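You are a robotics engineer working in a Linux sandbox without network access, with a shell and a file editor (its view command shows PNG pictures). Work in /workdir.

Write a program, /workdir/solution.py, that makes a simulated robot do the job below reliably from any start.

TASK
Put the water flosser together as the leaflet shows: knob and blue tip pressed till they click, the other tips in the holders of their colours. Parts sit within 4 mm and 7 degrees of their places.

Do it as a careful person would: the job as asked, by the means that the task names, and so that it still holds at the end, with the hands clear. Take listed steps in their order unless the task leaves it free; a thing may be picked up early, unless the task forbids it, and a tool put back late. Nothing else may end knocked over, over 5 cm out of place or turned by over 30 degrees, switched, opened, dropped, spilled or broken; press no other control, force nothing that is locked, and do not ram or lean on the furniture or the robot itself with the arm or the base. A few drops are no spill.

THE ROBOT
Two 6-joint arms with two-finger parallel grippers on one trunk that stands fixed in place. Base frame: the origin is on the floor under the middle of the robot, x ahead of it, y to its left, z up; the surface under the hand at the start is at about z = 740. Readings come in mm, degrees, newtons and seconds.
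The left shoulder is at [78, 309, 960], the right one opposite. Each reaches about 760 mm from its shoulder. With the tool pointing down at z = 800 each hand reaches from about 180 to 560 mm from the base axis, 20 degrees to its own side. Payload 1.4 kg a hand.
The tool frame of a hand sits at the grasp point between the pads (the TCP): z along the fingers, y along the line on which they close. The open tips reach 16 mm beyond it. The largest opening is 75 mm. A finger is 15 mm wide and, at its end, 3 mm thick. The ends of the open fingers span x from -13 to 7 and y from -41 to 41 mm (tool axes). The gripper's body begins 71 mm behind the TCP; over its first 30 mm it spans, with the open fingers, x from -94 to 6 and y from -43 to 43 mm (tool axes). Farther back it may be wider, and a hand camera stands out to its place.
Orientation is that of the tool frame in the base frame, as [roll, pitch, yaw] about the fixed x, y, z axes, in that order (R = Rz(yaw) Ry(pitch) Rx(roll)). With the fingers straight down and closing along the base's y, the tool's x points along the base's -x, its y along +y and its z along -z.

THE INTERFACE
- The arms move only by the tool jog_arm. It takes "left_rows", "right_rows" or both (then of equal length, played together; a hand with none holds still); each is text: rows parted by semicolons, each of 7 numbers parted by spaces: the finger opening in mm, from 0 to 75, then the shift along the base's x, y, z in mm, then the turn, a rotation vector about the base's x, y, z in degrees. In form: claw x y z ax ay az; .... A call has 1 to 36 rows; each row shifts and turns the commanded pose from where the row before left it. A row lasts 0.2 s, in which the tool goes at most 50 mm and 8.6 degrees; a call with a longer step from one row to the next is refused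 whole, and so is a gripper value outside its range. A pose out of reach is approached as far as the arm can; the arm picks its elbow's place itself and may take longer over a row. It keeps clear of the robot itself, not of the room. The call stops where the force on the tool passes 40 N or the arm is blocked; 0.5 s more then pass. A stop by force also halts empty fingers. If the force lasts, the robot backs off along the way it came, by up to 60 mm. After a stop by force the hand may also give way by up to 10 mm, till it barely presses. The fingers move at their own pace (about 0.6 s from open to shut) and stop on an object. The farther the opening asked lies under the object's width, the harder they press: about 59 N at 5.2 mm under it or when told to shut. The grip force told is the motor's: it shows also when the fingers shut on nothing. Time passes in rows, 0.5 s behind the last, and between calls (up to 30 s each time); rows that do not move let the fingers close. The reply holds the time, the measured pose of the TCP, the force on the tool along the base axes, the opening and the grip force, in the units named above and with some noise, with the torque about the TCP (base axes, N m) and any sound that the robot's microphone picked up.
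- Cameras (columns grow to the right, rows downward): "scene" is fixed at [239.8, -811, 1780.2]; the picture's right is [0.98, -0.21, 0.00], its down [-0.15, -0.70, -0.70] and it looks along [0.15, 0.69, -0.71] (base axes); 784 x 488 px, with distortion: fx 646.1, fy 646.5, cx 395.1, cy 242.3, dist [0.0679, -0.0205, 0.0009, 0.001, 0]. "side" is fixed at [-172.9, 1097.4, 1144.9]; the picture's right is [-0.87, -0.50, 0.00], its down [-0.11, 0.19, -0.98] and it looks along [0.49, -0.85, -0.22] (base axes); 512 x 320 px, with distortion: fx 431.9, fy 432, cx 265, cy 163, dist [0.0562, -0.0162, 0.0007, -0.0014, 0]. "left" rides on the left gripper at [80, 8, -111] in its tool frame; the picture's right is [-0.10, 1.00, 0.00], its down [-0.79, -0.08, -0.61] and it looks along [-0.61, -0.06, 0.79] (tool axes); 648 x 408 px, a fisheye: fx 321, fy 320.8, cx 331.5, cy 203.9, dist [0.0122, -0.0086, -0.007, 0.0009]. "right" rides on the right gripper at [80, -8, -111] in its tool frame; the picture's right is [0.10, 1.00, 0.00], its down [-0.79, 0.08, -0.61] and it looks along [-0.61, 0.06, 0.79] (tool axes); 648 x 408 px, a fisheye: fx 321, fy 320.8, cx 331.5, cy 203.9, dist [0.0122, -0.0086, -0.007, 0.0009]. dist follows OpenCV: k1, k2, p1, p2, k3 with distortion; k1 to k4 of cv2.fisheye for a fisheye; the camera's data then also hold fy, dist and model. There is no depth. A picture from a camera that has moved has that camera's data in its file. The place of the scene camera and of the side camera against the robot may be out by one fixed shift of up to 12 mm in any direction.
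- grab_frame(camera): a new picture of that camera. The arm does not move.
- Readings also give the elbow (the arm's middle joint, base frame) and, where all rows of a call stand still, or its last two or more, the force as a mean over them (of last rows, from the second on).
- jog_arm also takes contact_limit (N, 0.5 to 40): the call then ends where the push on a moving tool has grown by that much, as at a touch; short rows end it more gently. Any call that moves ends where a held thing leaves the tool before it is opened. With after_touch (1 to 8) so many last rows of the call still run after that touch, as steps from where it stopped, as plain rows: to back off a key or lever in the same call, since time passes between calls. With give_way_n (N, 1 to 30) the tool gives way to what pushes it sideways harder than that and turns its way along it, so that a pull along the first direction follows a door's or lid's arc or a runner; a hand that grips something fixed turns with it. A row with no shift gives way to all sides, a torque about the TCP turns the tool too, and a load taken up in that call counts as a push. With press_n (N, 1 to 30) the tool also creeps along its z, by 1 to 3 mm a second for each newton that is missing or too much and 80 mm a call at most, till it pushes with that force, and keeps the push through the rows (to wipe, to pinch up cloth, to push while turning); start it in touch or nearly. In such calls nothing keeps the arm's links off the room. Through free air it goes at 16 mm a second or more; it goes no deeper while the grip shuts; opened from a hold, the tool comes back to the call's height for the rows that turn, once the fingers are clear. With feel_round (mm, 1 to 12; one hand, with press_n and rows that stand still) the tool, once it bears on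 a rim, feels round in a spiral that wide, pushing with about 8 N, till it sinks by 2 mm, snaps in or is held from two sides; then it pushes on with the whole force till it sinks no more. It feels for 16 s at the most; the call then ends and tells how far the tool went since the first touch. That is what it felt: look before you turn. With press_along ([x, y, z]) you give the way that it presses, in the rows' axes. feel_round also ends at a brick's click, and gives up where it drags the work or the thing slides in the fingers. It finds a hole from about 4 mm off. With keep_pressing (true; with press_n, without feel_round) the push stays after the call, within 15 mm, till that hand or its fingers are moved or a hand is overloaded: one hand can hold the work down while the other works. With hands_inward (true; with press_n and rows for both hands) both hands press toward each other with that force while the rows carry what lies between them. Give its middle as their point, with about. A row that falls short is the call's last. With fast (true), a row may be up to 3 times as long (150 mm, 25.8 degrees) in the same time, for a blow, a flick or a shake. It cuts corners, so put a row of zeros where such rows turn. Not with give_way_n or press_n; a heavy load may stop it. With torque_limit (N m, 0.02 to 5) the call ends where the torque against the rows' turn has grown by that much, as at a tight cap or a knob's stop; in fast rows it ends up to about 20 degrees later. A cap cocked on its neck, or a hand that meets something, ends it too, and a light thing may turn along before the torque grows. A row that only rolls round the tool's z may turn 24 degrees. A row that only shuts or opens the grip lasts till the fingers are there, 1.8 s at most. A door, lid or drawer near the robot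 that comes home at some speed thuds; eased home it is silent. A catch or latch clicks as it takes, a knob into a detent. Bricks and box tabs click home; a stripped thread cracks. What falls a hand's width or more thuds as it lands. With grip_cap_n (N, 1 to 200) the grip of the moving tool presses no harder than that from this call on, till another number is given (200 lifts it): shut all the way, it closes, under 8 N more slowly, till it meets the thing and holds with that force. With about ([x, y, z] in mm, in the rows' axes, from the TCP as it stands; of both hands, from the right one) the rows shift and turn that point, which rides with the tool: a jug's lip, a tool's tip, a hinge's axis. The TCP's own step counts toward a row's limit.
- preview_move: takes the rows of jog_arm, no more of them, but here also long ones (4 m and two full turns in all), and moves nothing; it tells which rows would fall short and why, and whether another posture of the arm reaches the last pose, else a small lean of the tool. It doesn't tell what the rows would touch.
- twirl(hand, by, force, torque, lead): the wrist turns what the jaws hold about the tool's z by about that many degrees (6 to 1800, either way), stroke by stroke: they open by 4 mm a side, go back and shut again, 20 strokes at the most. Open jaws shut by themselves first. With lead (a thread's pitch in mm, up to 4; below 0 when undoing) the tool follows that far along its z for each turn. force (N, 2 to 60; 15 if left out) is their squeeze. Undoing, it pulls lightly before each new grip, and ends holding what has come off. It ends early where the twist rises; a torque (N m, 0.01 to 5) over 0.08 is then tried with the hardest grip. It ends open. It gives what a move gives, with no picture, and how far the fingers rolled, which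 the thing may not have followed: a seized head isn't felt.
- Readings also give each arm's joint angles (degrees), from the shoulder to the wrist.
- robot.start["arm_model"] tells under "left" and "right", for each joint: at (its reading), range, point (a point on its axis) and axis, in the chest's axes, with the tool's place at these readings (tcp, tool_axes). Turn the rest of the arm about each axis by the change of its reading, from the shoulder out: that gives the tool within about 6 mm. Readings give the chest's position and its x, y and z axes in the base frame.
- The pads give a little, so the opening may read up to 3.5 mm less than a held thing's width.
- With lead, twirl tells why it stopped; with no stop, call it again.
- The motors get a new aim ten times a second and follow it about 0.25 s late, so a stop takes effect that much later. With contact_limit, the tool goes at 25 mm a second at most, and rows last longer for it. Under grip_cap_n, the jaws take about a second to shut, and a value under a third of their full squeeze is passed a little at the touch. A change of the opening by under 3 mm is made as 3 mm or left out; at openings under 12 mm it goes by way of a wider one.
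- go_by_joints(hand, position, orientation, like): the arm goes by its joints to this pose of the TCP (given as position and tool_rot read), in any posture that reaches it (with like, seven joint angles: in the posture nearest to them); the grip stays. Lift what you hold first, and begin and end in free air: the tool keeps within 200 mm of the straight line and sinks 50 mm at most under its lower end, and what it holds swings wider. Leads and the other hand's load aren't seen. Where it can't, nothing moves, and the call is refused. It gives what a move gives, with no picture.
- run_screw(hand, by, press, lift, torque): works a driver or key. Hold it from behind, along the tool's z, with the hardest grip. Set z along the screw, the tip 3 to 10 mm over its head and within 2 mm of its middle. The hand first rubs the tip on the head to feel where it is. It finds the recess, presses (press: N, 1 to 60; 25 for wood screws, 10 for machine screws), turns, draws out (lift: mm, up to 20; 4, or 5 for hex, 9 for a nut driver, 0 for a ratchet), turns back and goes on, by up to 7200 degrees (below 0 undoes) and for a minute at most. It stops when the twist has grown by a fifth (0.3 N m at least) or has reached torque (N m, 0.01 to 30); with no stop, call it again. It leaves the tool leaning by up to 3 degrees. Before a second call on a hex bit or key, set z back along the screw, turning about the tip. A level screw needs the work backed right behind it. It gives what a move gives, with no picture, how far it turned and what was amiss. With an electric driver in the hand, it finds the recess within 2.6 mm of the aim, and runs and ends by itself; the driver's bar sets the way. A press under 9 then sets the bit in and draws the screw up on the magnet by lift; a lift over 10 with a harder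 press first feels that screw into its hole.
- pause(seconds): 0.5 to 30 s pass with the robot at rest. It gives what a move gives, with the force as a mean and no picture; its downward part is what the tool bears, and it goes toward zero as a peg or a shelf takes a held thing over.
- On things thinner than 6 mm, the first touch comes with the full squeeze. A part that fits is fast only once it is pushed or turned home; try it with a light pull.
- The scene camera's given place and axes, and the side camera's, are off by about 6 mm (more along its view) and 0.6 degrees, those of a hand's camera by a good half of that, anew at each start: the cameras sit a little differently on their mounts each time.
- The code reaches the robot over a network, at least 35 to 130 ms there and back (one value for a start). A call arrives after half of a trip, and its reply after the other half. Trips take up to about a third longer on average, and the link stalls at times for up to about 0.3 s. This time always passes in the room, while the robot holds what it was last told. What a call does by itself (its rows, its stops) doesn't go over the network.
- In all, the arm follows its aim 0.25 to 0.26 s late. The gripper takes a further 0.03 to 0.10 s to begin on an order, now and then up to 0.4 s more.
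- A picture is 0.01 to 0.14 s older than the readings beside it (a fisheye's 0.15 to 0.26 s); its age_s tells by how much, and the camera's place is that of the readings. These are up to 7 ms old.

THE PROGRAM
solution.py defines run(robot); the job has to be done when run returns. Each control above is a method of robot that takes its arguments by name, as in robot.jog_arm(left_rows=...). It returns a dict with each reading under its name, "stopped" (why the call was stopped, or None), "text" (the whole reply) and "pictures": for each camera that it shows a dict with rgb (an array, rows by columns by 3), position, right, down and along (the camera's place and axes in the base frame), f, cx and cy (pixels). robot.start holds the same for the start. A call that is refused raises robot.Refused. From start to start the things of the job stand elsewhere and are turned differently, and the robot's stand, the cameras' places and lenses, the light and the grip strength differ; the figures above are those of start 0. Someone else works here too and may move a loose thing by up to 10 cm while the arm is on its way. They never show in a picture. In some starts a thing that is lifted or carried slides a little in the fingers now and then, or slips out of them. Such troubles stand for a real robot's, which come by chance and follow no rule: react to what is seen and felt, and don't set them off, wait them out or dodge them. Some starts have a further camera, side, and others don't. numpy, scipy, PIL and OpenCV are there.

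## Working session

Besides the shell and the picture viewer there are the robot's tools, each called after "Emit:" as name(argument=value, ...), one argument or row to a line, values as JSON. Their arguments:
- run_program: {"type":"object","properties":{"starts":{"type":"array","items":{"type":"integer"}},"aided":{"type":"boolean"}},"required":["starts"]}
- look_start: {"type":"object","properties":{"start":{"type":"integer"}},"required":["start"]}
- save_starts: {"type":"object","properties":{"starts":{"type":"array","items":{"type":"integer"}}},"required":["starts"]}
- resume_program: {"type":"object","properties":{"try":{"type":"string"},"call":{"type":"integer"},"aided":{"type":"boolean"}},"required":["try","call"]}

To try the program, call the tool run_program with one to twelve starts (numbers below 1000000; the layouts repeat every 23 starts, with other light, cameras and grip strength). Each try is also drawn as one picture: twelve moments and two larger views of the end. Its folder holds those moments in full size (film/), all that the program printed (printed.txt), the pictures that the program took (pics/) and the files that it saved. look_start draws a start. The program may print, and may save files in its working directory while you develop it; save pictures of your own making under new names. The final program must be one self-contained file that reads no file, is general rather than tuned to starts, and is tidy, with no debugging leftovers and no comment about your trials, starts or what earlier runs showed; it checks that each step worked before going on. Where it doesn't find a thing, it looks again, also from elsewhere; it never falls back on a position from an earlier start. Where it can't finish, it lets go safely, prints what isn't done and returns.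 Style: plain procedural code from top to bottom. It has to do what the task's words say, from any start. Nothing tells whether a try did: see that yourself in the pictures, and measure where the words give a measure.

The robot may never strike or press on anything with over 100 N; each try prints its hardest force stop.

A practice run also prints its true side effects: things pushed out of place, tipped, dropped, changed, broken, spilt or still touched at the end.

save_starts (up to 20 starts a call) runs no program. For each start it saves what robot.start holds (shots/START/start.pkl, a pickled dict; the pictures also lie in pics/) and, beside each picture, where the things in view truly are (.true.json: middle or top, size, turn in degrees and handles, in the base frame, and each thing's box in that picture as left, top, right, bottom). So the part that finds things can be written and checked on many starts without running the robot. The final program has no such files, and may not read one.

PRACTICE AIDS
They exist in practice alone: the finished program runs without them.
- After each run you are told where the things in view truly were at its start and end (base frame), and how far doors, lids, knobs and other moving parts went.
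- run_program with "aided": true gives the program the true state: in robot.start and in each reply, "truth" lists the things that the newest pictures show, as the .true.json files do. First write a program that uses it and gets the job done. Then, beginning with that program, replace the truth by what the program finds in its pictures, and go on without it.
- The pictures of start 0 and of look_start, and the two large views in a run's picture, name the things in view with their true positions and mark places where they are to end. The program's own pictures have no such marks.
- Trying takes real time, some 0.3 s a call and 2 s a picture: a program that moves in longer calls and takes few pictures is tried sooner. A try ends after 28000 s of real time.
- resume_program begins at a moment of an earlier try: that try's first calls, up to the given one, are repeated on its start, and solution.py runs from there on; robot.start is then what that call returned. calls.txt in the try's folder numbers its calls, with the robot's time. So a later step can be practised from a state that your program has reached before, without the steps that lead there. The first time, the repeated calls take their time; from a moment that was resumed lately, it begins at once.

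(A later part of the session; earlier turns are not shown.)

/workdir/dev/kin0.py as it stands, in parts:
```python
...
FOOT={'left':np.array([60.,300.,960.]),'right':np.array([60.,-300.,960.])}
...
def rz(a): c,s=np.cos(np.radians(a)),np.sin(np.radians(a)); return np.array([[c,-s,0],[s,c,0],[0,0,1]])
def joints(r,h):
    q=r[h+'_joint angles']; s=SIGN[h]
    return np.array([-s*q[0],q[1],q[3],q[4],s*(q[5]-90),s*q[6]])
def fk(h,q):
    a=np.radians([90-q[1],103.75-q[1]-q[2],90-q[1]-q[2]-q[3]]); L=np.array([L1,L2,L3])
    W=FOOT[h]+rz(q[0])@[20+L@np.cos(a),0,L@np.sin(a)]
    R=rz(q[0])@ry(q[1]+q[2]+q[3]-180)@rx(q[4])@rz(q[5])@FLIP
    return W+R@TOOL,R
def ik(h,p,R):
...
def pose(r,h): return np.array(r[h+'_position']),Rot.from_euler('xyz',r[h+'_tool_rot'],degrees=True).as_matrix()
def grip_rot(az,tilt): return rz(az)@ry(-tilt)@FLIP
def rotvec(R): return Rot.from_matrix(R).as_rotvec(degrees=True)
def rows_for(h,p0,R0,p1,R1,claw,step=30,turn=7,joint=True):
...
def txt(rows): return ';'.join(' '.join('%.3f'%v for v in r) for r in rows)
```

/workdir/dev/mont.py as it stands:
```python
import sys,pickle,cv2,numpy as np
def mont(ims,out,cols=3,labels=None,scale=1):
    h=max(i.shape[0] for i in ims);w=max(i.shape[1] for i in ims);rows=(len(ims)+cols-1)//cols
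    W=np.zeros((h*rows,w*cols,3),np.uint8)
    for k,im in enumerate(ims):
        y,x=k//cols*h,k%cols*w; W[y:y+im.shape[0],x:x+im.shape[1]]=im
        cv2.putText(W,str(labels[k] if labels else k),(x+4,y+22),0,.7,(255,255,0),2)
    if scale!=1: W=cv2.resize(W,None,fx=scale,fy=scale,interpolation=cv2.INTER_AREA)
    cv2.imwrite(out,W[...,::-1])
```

View /tmp/a.png

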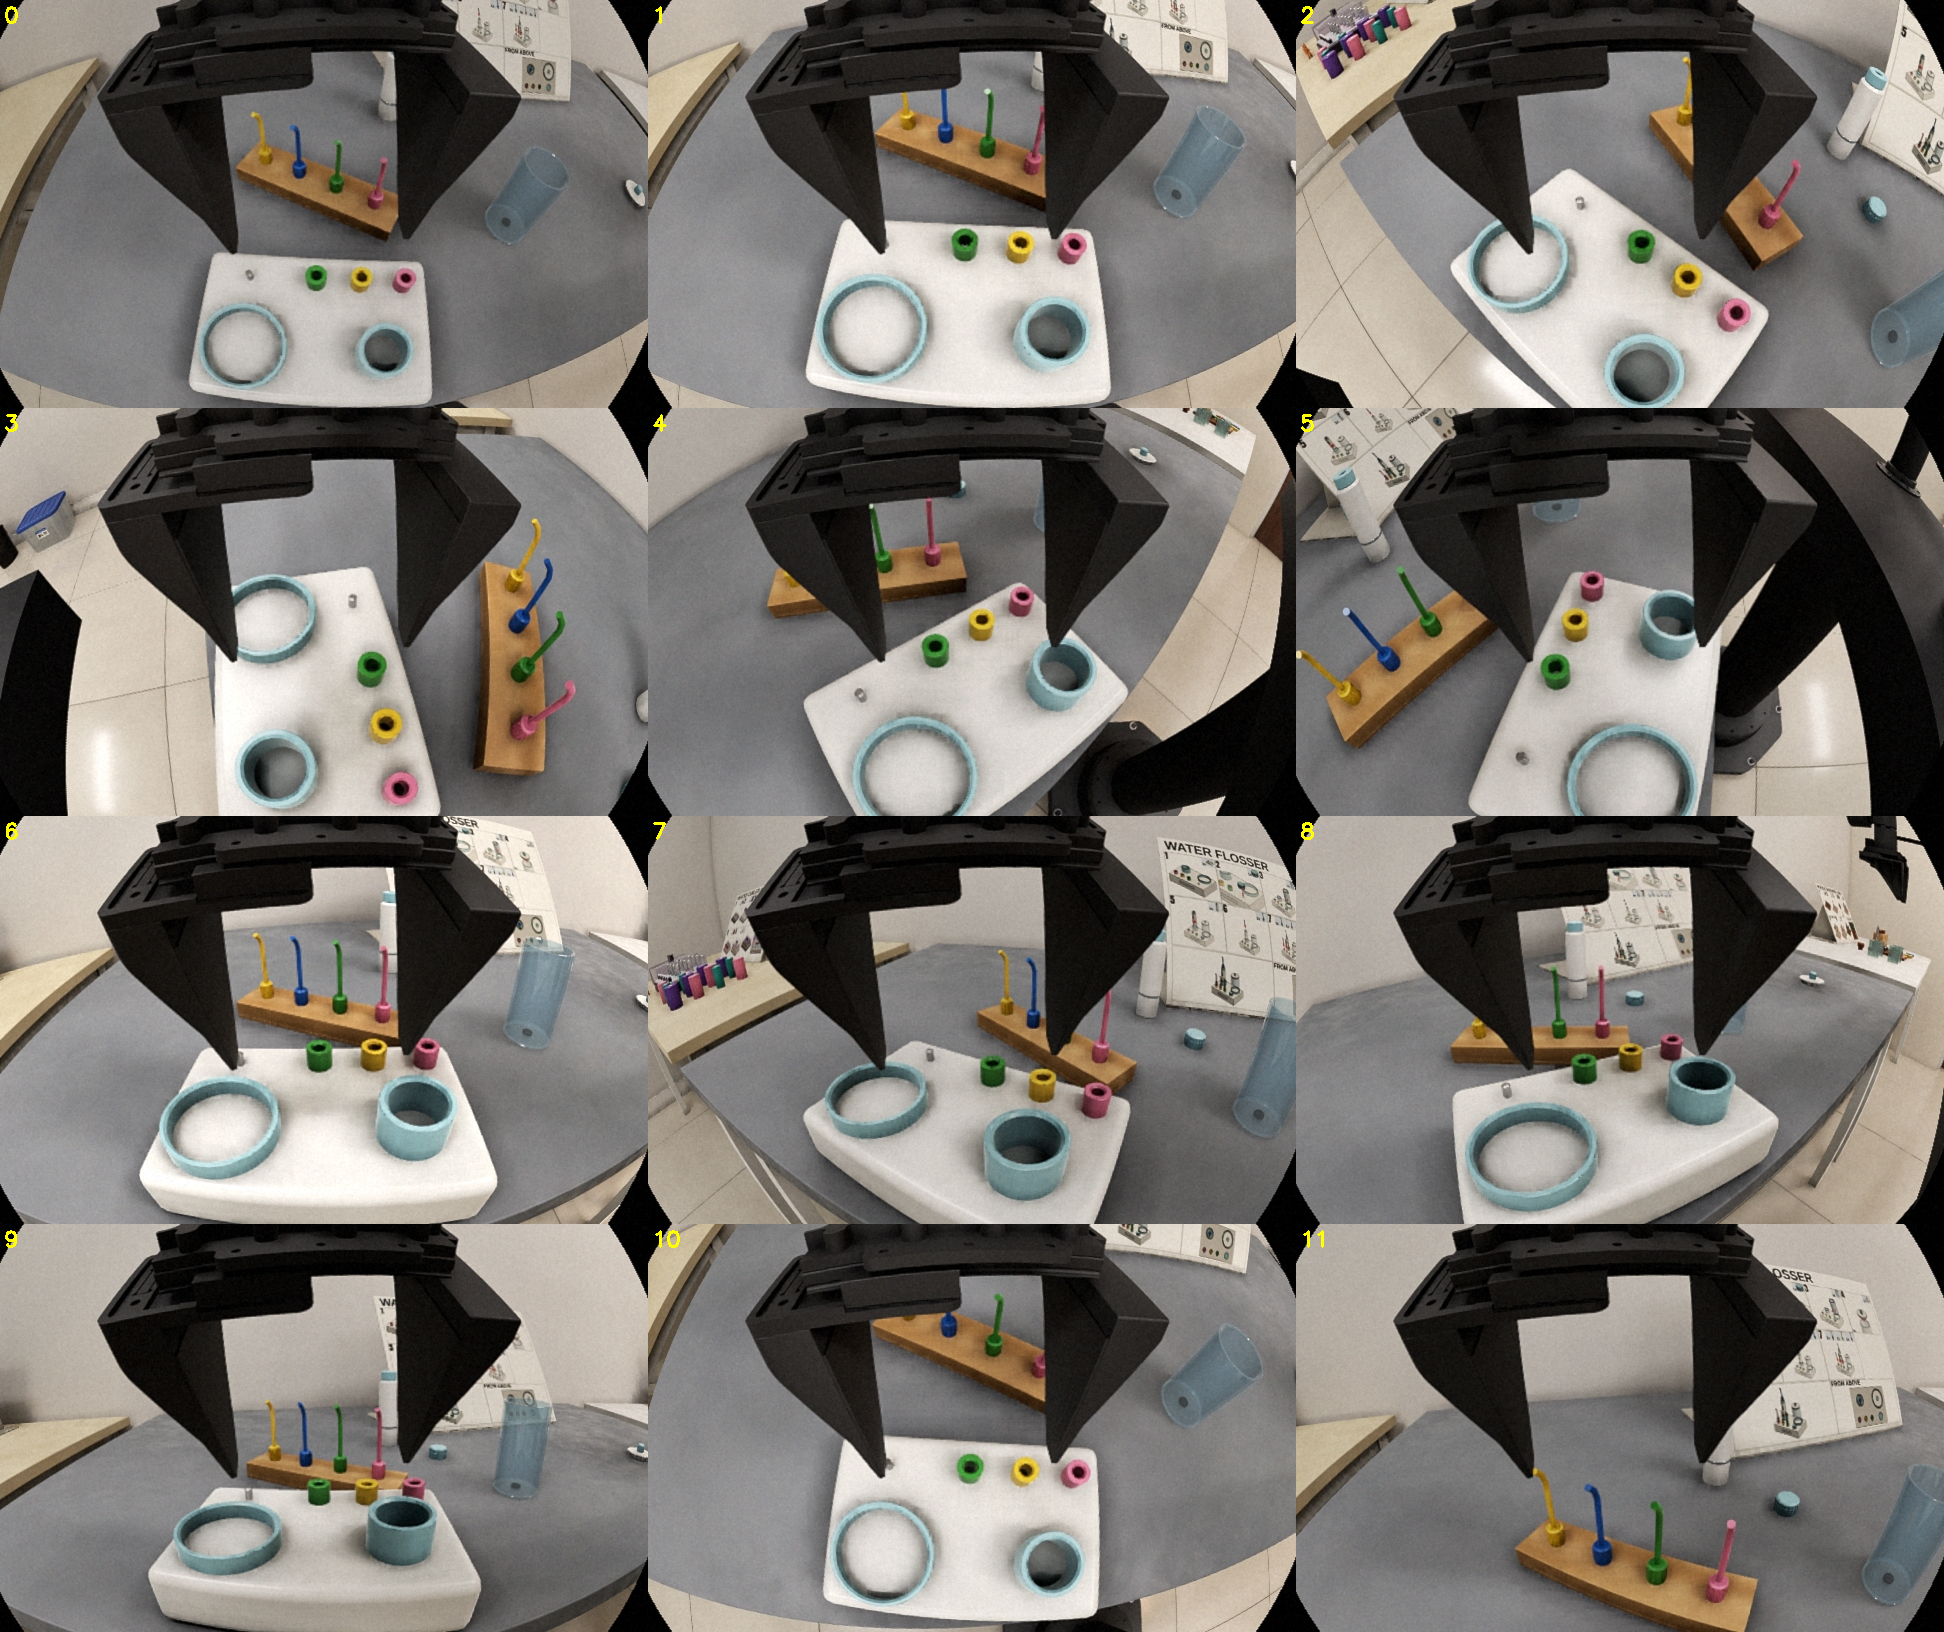

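View /tmp/b.png

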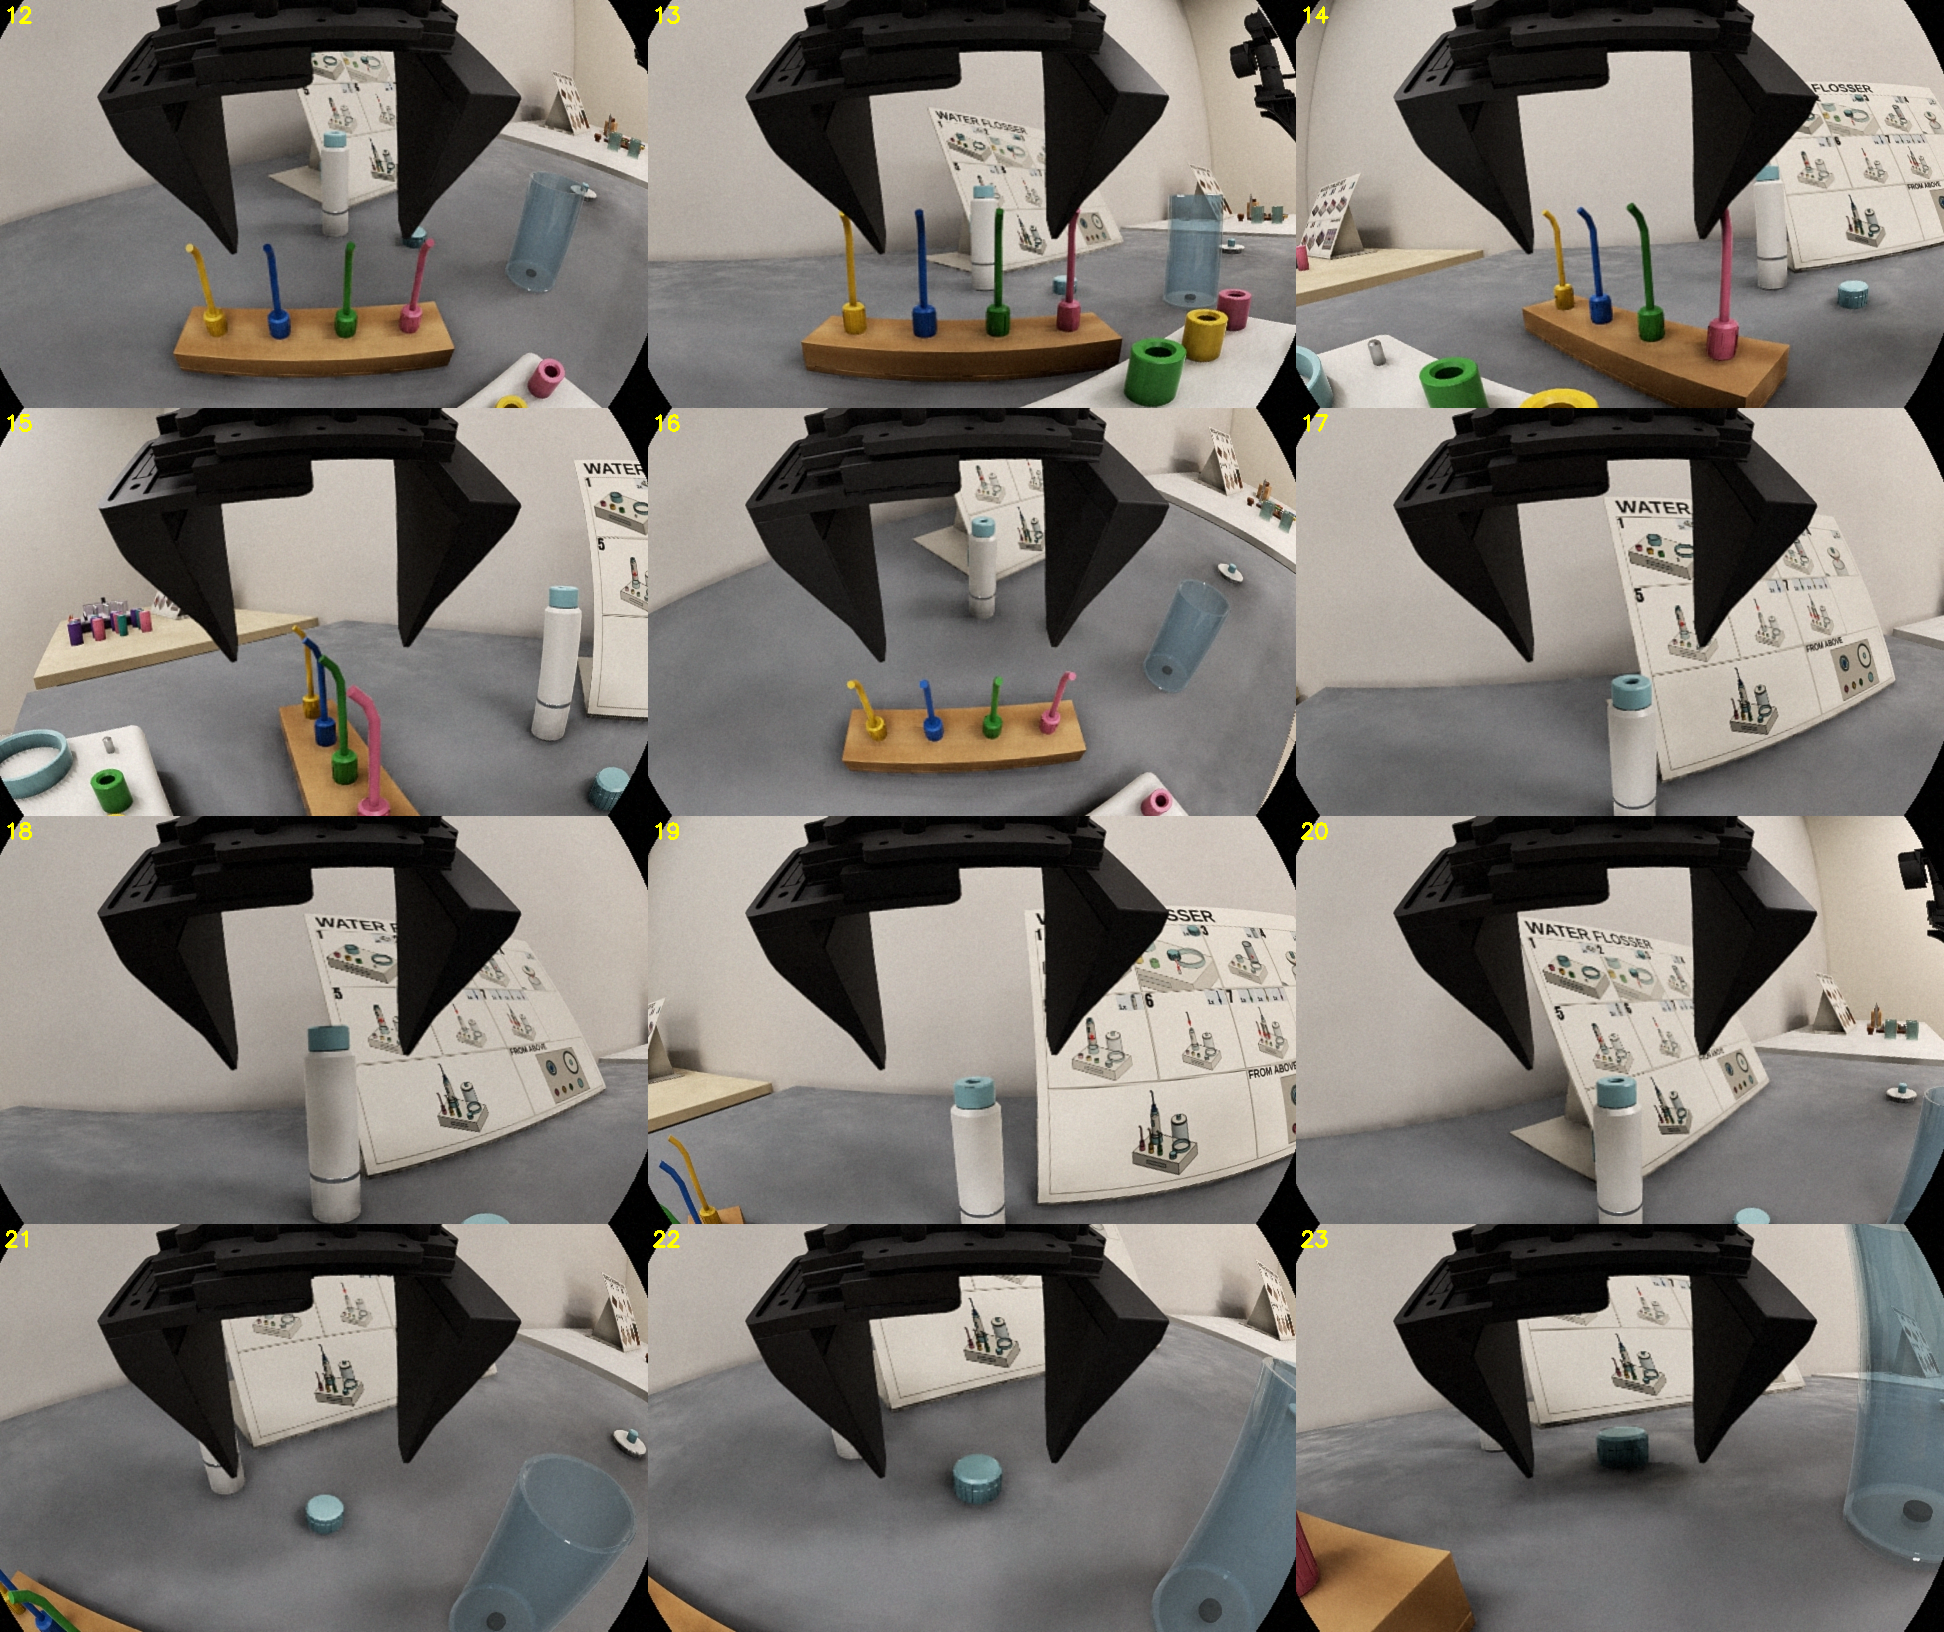

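View /tmp/c.png

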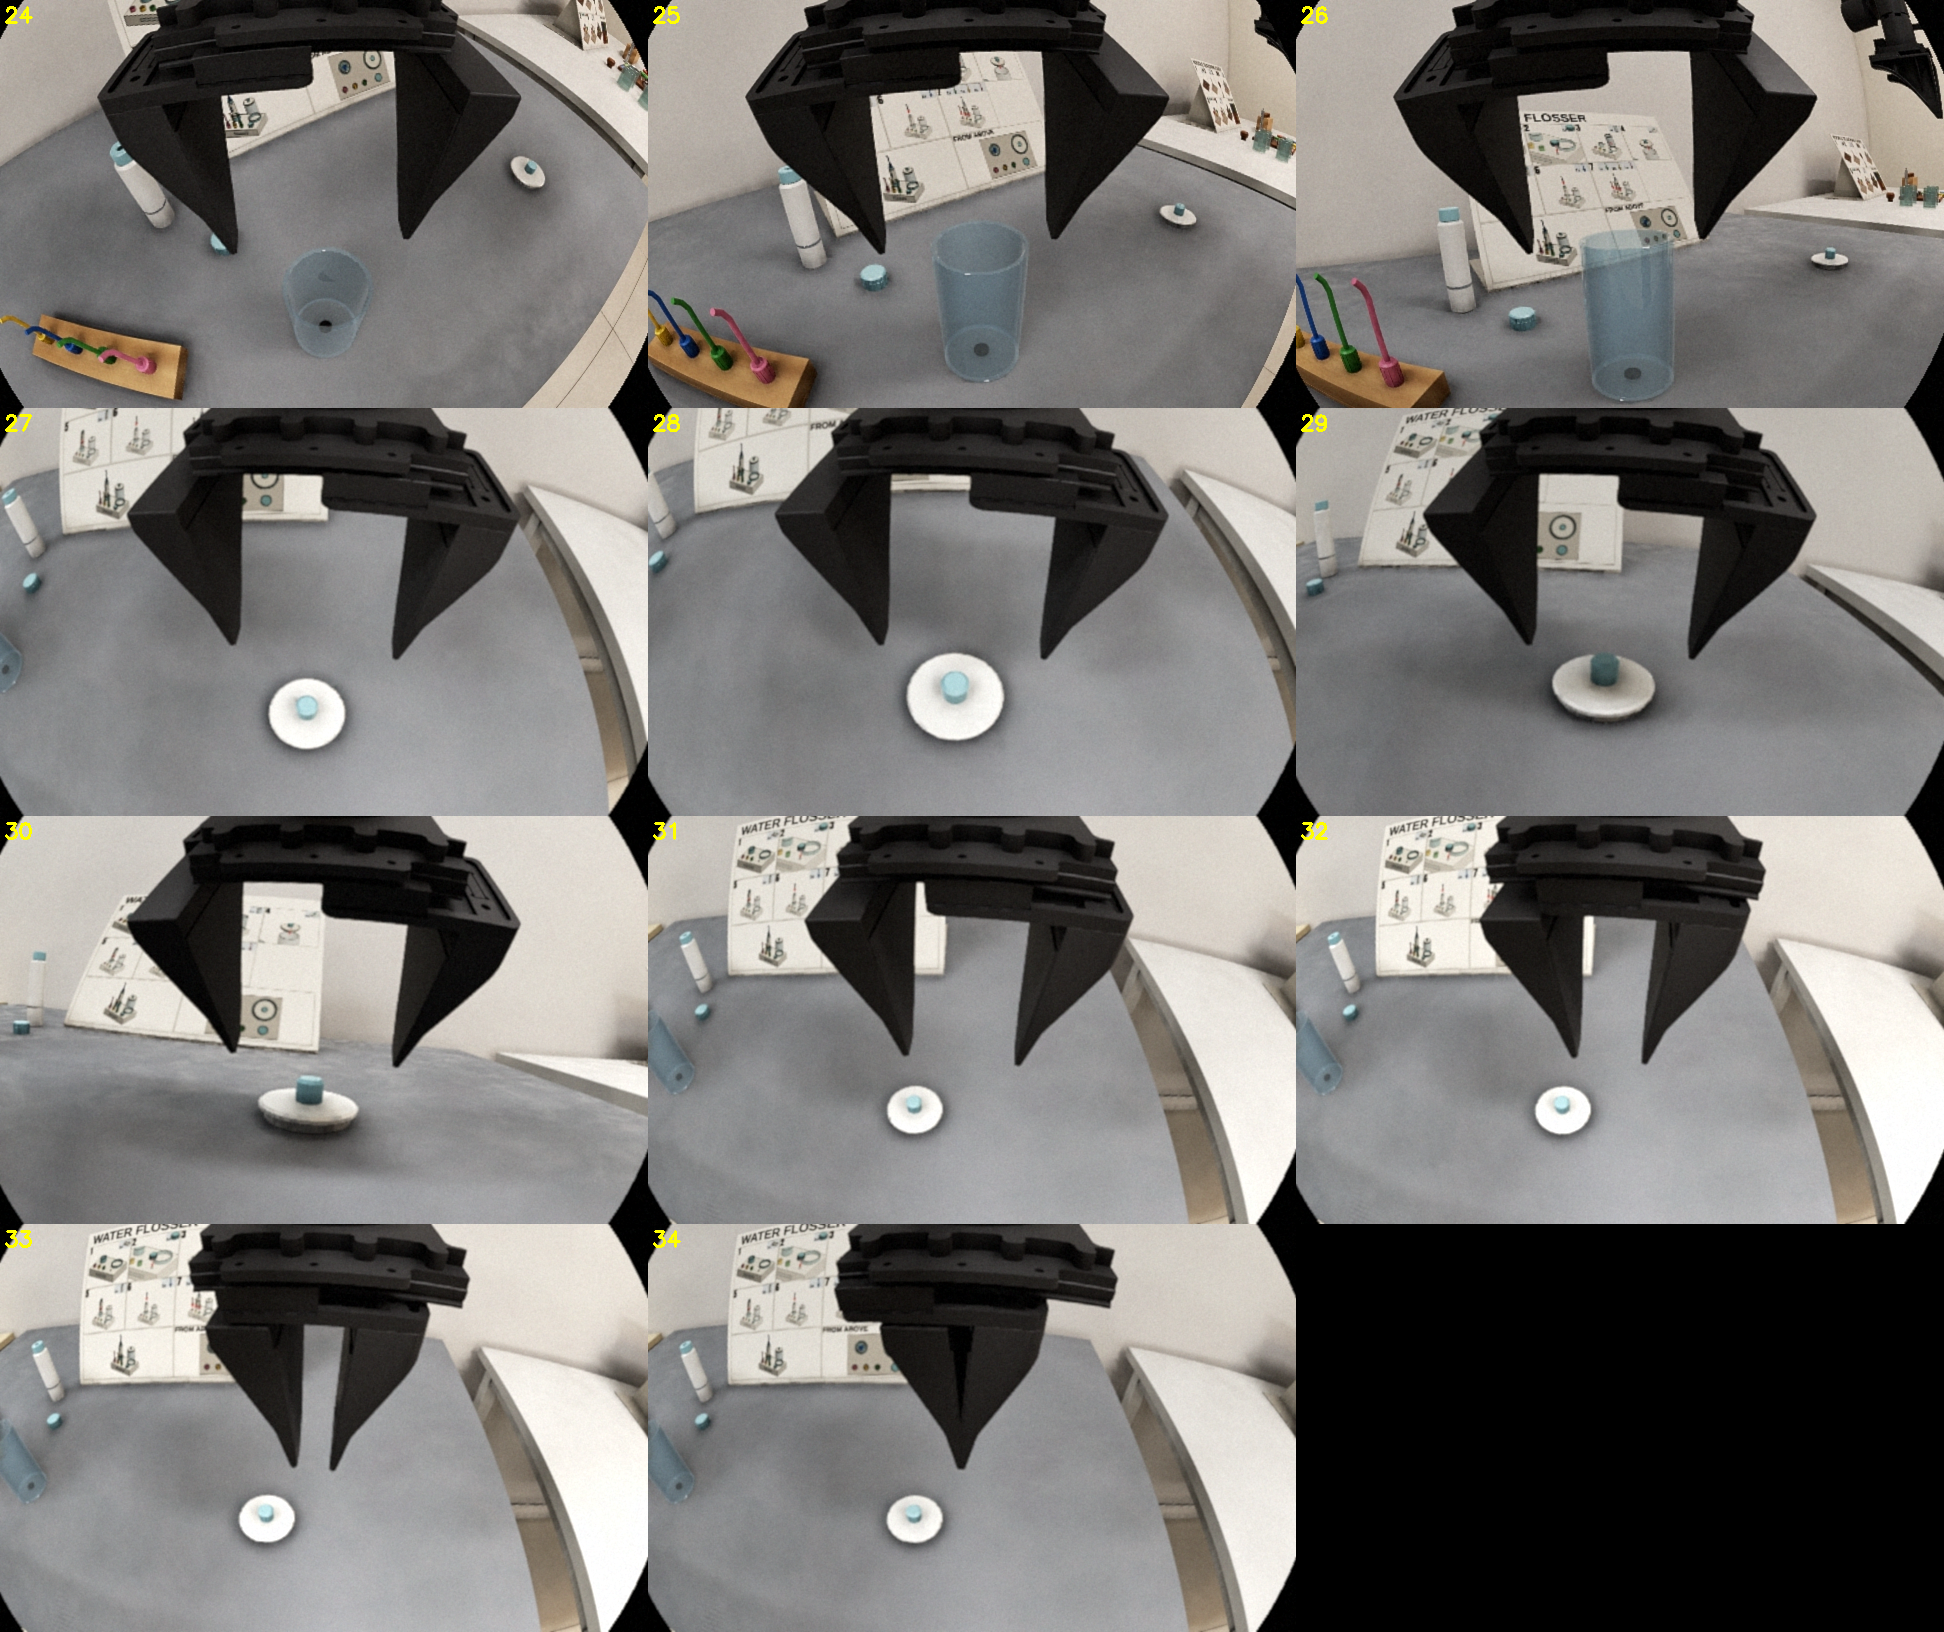

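```bash
cd /workdir/dev; python3 - <<'E'
from mont import *
L=pickle.load(open('../runs/006_start0/log.pkl','rb'))
ims=[x['pictures'][c]['rgb'][::-1,::-1] for c,_,x,_ in L]
def z(i,x,y,w=130,s=4): return cv2.resize(ims[i][y:y+w,x:x+w],None,fx=s,fy=s,interpolation=cv2.INTER_CUBIC)
mont([z(13,460,278),z(14,20,278),z(15,290,210),z(14,330,240),z(17,270,240),z(22,265,195)],'/tmp/a.png')
print(L[1][2]['text'],L[1][2]['taken'],L[1][2]['truth'])
E
```

```text
taken  [{'name': 'flosser base', 'centre': [337.0, 338.0, 774.0], 'size': [190.0, 125.0, 68.0], 'yaw': 83.0, 'tilt': 0, 'foot_top_z': [740.0, 808.0]}, {'name': 'flosser tank', 'centre': [441.0, 100.0, 792.0], 'size': [58.0, 58.0, 105.0], 'yaw': 16.0, 'tilt': 0, 'foot_top_z': [740.0, 845.0]}, {'name': 'flosser tank lid', 'centre': [470.0, -248.0, 752.0], 'size': [58.0, 58.0, 25.0], 'yaw': -35.0, 'tilt': 0, 'foot_top_z': [740.0, 765.0]}, {'name': 'flosser wand', 'centre': [641.0, 210.0, 799.0], 'size': [30.0, 30.0, 119.0], 'yaw': 132.0, 'tilt': 0, 'foot_top_z': [740.0, 859.0]}, {'name': 'pink flosser tip', 'centre': [465.0, 267.0, 792.0], 'size': [14.0, 18.0, 91.0], 'yaw': -121.0, 'tilt': 0, 'foot_top_z': [746.0, 838.0]}, {'name': 'yellow flosser tip', 'centre': [535.0, 383.0, 792.0], 'size': [14.0, 18.0, 91.0], 'yaw': -121.0, 'tilt': 0, 'foot_top_z': [746.0, 838.0]}, {'name': 'green flosser tip', 'centre': [489.0, 306.0, 792.0], 'size': [14.0, 18.0, 91.0], 'yaw': -121.0, 'tilt': 0, 'foot_top_z': [746.0, 838.0]}, {'name': 'pressure knob', 'centre': [570.0, 151.0, 748.0], 'size': [26.0, 26.0, 16.0], 'yaw': 141.0, 'tilt': 0, 'foot_top_z': [740.0, 756.0]}, {'name': 'blue flosser tip', 'centre': [512.0, 344.0, 792.0], 'size': [14.0, 18.0, 91.0], 'yaw': -121.0, 'tilt': 0, 'foot_top_z': [746.0, 838.0]}, {'name': 'tip block', 'centre':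 [502.0, 324.0, 750.0], 'size': [190.0, 50.0, 20.0], 'yaw': -121.0, 'tilt': 0, 'foot_top_z': [740.0, 760.0]}]
```

View /tmp/a.png

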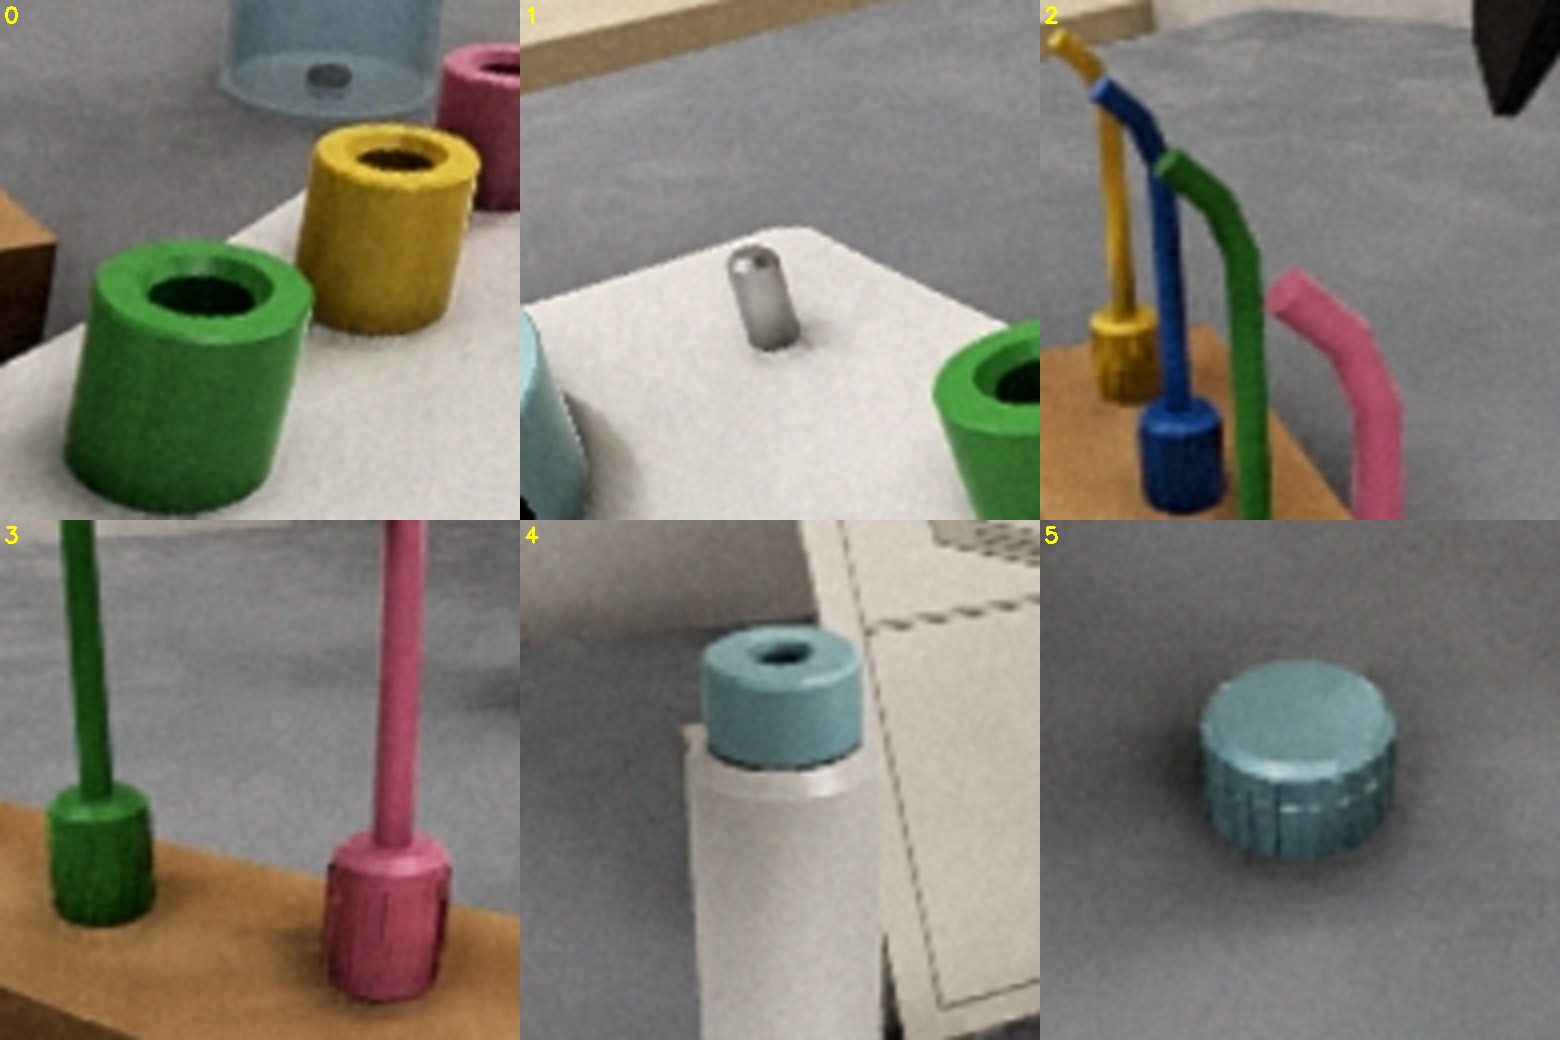

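```bash
cd /workdir/dev; python3 - <<'E'
from kin0 import *
np.set_printoptions(precision=2)
FR=pickle.load(open('../runs/006_start0/fr.pkl','rb'))
def jac(h,q):
    p,R=fk(h,q);J=[]
    for i in range(6):
        d=np.zeros(6);d[i]=.01;p2,R2=fk(h,q+d);J.append(np.r_[(p2-p)/1000/np.radians(.01),rotvec(R2@R.T)/.01])
    return np.array(J).T
E=np.array([np.radians(c-j) for c,m,j,F,T in FR]);TA=np.array([jac('right',j).T@np.r_[F,T] for c,m,j,F,T in FR])
for i in range(6):
    k=np.polyfit(E[:,i],TA[:,i],1);print(i,k,np.std(TA[:,i]-np.polyval(k,E[:,i])),np.std(TA[:,i]))
print(np.std([m-j for c,m,j,F,T in FR],axis=0))
print(np.array([j for c,m,j,F,T in FR[10:16]]))
E
```

```text
0 [-30.3    0.02] 0.25057217711529794 0.3415138695366378
1 [21.75  0.29] 0.48967051257083494 0.7121160270025257
2 [-102.74    0.03] 0.6834766347493438 1.8402922294166684
3 [74.34  0.39] 0.933178974764004 1.389058038568191
4 [-8.85 -0.01] 0.09396522072739887 0.14496038922690932
5 [-2.99 -0.01] 0.03516056037616303 0.049694882255934915
[0.04 0.05 0.07 0.07 0.05 0.04]
[[ 9.7 30.6 83.8 59.4  4.3  6.4]
 [ 9.7 30.6 83.8 59.5  4.3  6.4]
 [ 9.6 30.6 83.8 59.5  4.3  6.4]
 [ 9.5 30.6 83.8 59.4  4.1  6.3]
 [ 9.4 30.5 83.8 59.3  3.8  5.9]
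 [ 9.4 30.5 83.8 58.5  3.3  5.6]]
```

```bash
cd /workdir/dev; cat > truthlib.py <<'E'
import json,glob,pickle,numpy as np
def truth(s):
    th={}
    for f in glob.glob(f'/workdir/shots/{s}/pics/*.true.json'):
        for t in json.load(open(f))['things']: th[t['name']]=t
    return th
E
python3 - <<'E'
from kin0 import *
from truthlib import *
def need(h,p):
    az=np.degrees(np.arctan2(*(p-FOOT[h])[[1,0]]))
    for t in range(0,90,2):
        ok=True
        for dz in (0,30):
            q=ik(h,p+[0,0,dz],grip_rot(az,t))
            if q is None or q[2]<13.75+22 or abs(q[3])>85: ok=False
        if ok: return t
    return 99
for s in range(23):
    T=truth(s);b=T['flosser base'];B=lambda x,y,z:np.r_[b['centre'][:2],0]+rz(b['yaw'])@[x,y,z]
    P=lambda n,z:np.r_[T[n]['centre'][:2],z]
    jobs=[('knob',P('pressure knob',755),B(62,-42,797)),('tank',P('flosser tank',825),B(52,20,865)),('lid',P('flosser tank lid',760),B(52,20,900)),('wand',P('flosser wand',830),B(-52,22,870)),('blue',P('blue flosser tip',772),B(-52,22,910)),('green',P('green flosser tip',772),B(-12,-44,808)),('yel',P('yellow flosser tip',772),B(-44,-44,808)),('pink',P('pink flosser tip',772),B(-76,-44,808))]
    print('%2d'%s,' '.join('%s L%2d>%2d R%2d>%2d%s'%(n,need('left',a),need('left',c),need('right',a),need('right',c),'*' if min(max(need(h,a),need(h,c)) for h in FOOT)>45 else ' ') for n,a,c in jobs).replace('99','--'))
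E
```

```text
 0 knob L14> 0 R50>--  tank L 0> 0 R22>74  lid L52> 0 R 0>76* wand L30> 0 R-->44  blue L 0> 0 R-->48  green L 0> 0 R78>56  yel L 2> 0 R-->48  pink L 0> 0 R56>40 
 1 knob L18>56 R-->64* tank L 6>46 R 4>48* lid L16>48 R48>52* wand L34>58 R-->38* blue L 0>62 R-->42* green L 0>70 R-->54* yel L 0>78 R-->50* pink L 0>-- R74>48*
 2 knob L 0>24 R 0>34  tank L-->30 R34>26  lid L26>32 R 0>30  wand L30>54 R-->40* blue L 0>58 R46>42* green L 0>42 R42>44  yel L 0>50 R52>48* pink L 2>58 R36>52*
 3 knob L42> 4 R42>28  tank L--> 0 R40>20  lid L32> 4 R 0>22  wand L10>22 R50>12  blue L 0>26 R54>16  green L 0>18 R42>24  yel L 0>24 R74>22  pink L 0>30 R32>22 
 4 knob L42>42 R 0>62  tank L24>32 R 0>48  lid L-->36 R22>52* wand L 0>44 R14>38  blue L 0>48 R36>40  green L 0>50 R26>52* yel L 0>54 R48>50* pink L 0>60 R16>46*
 5 knob L30> 0 R32>26  tank L 2> 0 R 0>18  lid L42> 0 R 2>22  wand L 0> 4 R58>26  blue L 0> 8 R-->30  green L 0> 0 R-->32  yel L 0> 0 R-->34  pink L 0> 4 R-->38 
 6 knob L 4>22 R 0>24  tank L40>30 R 0>42  lid L42>34 R12>44  wand L 0>12 R 0>46  blue L 0>16 R36>48  green L 0> 6 R28>26  yel L 0> 0 R44>26  pink L 0> 0 R22>28 
 7 knob L--> 6 R44> 8  tank L56>24 R 0>22  lid L80>28 R28>24  wand L52>26 R-->42* blue L 0>28 R-->46  green L 0> 6 R-->24  yel L 0> 6 R-->32  pink L 0> 6 R62>38 
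 8 knob L 0> 4 R 0> 8  tank L 4>22 R 0>16  lid L42>26 R 0>20  wand L 0>30 R34>40  blue L 0>34 R54>42  green L 0> 8 R44>26  yel L 0>12 R64>32  pink L 0>14 R38>40 
 9 knob L36> 0 R 0> 0  tank L28> 0 R20> 0  lid L54> 0 R 0> 0  wand L 0> 6 R26> 0  blue L 2>10 R48> 0  green L 2> 0 R38> 0  yel L 4> 4 R62> 0  pink L 2>12 R28> 0 
10 knob L26>48 R 0>30  tank L58>60 R 0>48* lid L-->62 R28>52* wand L 0>42 R-->54  blue L 0>46 R50>56* green L 0>34 R38>32  yel L 0>28 R62>34  pink L 0>24 R30>36 
11 knob L12>28 R20>42  tank L 0>42 R28>62  lid L26>46 R14>64* wand L42>36 R-->86  blue L 0>38 R68>86  green L 0>20 R54>52  yel L 0>18 R-->58  pink L 0>16 R42>66 
12 knob L36>20 R-->20  tank L24>24 R 0>36  lid L54>28 R-->38* wand L32> 2 R-->32  blue L 0> 6 R-->36  green L 0> 4 R-->14  yel L 6> 0 R-->14  pink L 0> 0 R58>12 
13 knob L 2> 4 R 0>44  tank L56> 0 R 0>34  lid L32> 2 R 0>38  wand L26>14 R-->24  blue L 0>18 R76>28  green L 0>14 R60>38  yel L 0>20 R-->34  pink L 0>24 R50>32 
14 knob L-->32 R38> 0  tank L-->22 R 0> 0  lid L56>26 R 0> 2  wand L 0>26 R34> 0  blue L 0>30 R22> 0  green L 0>34 R14> 0  yel L 0>36 R30> 0  pink L 0>38 R 6> 0 
15 knob L 0>10 R 0> 8  tank L 4>24 R30> 4  lid L 0>28 R 0> 8  wand L 0>46 R74>24* blue L 0>48 R56>28* green L 0>26 R46>22  yel L 0>34 R70>28  pink L 0>40 R38>32 
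16 knob L24>14 R48>30  tank L28> 8 R 0>22  lid L 0>10 R12>26  wand L28>24 R-->10  blue L 0>26 R-->14  green L 0>24 R70>22  yel L 0>28 R-->20  pink L 0>34 R52>18 
17 knob L12>20 R10>28  tank L62>36 R-->46* lid L44>40 R 0>48  wand L14>30 R72>64  blue L 0>34 R-->66  green L 0>14 R72>40  yel L 0>12 R-->46  pink L 0>10 R54>52 
18 knob L12> 0 R 0>24  tank L--> 4 R26>20  lid L44> 8 R20>24  wand L48>26 R54>38* blue L 0>30 R-->42  green L 0> 8 R-->38  yel L 0>16 R-->42  pink L 4>22 R70>50 
19 knob L 4>34 R74>50  tank L14>30 R 4>38  lid L 0>34 R10>42  wand L 0>50 R-->38* blue L 0>54 R70>40* green L 0>48 R54>50* yel L 0>56 R-->50* pink L 0>64 R40>50*
20 knob L14>12 R 0>30  tank L40>30 R10>46  lid L60>32 R 0>48* wand L 0>24 R 4>66  blue L 0>28 R36>68  green L 0> 6 R26>42  yel L 0> 4 R48>48  pink L 0> 2 R18>54 
21 knob L 0> 0 R 0>44  tank L18> 8 R12>38  lid L 0>12 R 8>42  wand L42>30 R28>58  blue L 0>34 R-->60  green L 0>14 R64>60  yel L 0>22 R-->68  pink L 0>28 R52>84 
22 knob L38> 0 R 0>32  tank L54> 6 R22>30  lid L 0>10 R 0>34  wand L 0>26 R64>52  blue L 4>30 R-->56  green L 0> 6 R-->48  yel L10>14 R-->56  pink L 0>20 R82>64 
```

```bash
cd /workdir/dev; cat > e3.py <<'E'
def run(robot):
    r=robot.start
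    cmd={h:pose(r,h) for h in ('left','right')}
    def go(h,p,R,claw=75,opt={},**k):
        nonlocal r
        p=np.array(p,float)
        rows=rows_for(h,*cmd[h],p,R,claw,**k)
        for i in range(0,len(rows),36): r=robot.jog_arm(**{h+'_rows':txt(rows[i:i+36])},**opt)
        cmd[h]=(p,R)
        if r['stopped']: print(r['stopped'])
    def show(h,tag=''):
        np.set_printoptions(precision=1)
        print(tag,'p',r[h+'_position'],'dq',ik(h,*cmd[h])-joints(r,h),'F',r[h+'_force'],r[h+'_wrist_torque'],r[h+'_grip_width'],r[h+'_grip_force'])
    h='left'; R=grip_rot(-20,10)
    go(h,[309,289,880],R); go(h,[309,289,800],R); show(h); robot.grab_frame(camera='left')
    go(h,[309,289,800],R,0); show(h,'grip'); x=robot.grab_frame(camera='left');print(x['truth'][0])
    for k in range(1,4):
        go(h,[309+10*k,289+45*k,800],grip_rot(-20+15*k,10),0,step=10,turn=3); show(h,'drag'); x=robot.grab_frame(camera='left');print(x['truth'][0])
    R=cmd[h][1]
    go(h,[339,424,850],R,0,step=10); show(h,'lift'); x=robot.grab_frame(camera='left');print(x['truth'][0]);robot.grab_frame(camera='side')
    go(h,[339,424,800],R,0,step=10); show(h,'down')
    go(h,[339,424,800],R,75); go(h,[339,424,900],R,75)
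    h='right'; FR=[]
    for p,t in (([420,-400,770],0),([560,-400,770],35)):
        R=grip_rot(-10,t); p=np.array(p,float)
        go(h,p+[0,0,80],R,0); go(h,p,R,0)
        for k in range(9):
            go(h,p-[0,0,6*k],R,0); show(h,'press'); FR.append((ik(h,*cmd[h]),joints(r,h),r[h+'_force'],r[h+'_wrist_torque']))
        go(h,p+[0,0,80],R,0)
    pickle.dump(FR,open('fr.pkl','wb'))
E
cat kin0.py e3.py > ../solution.py
```

```text
(no output)
```

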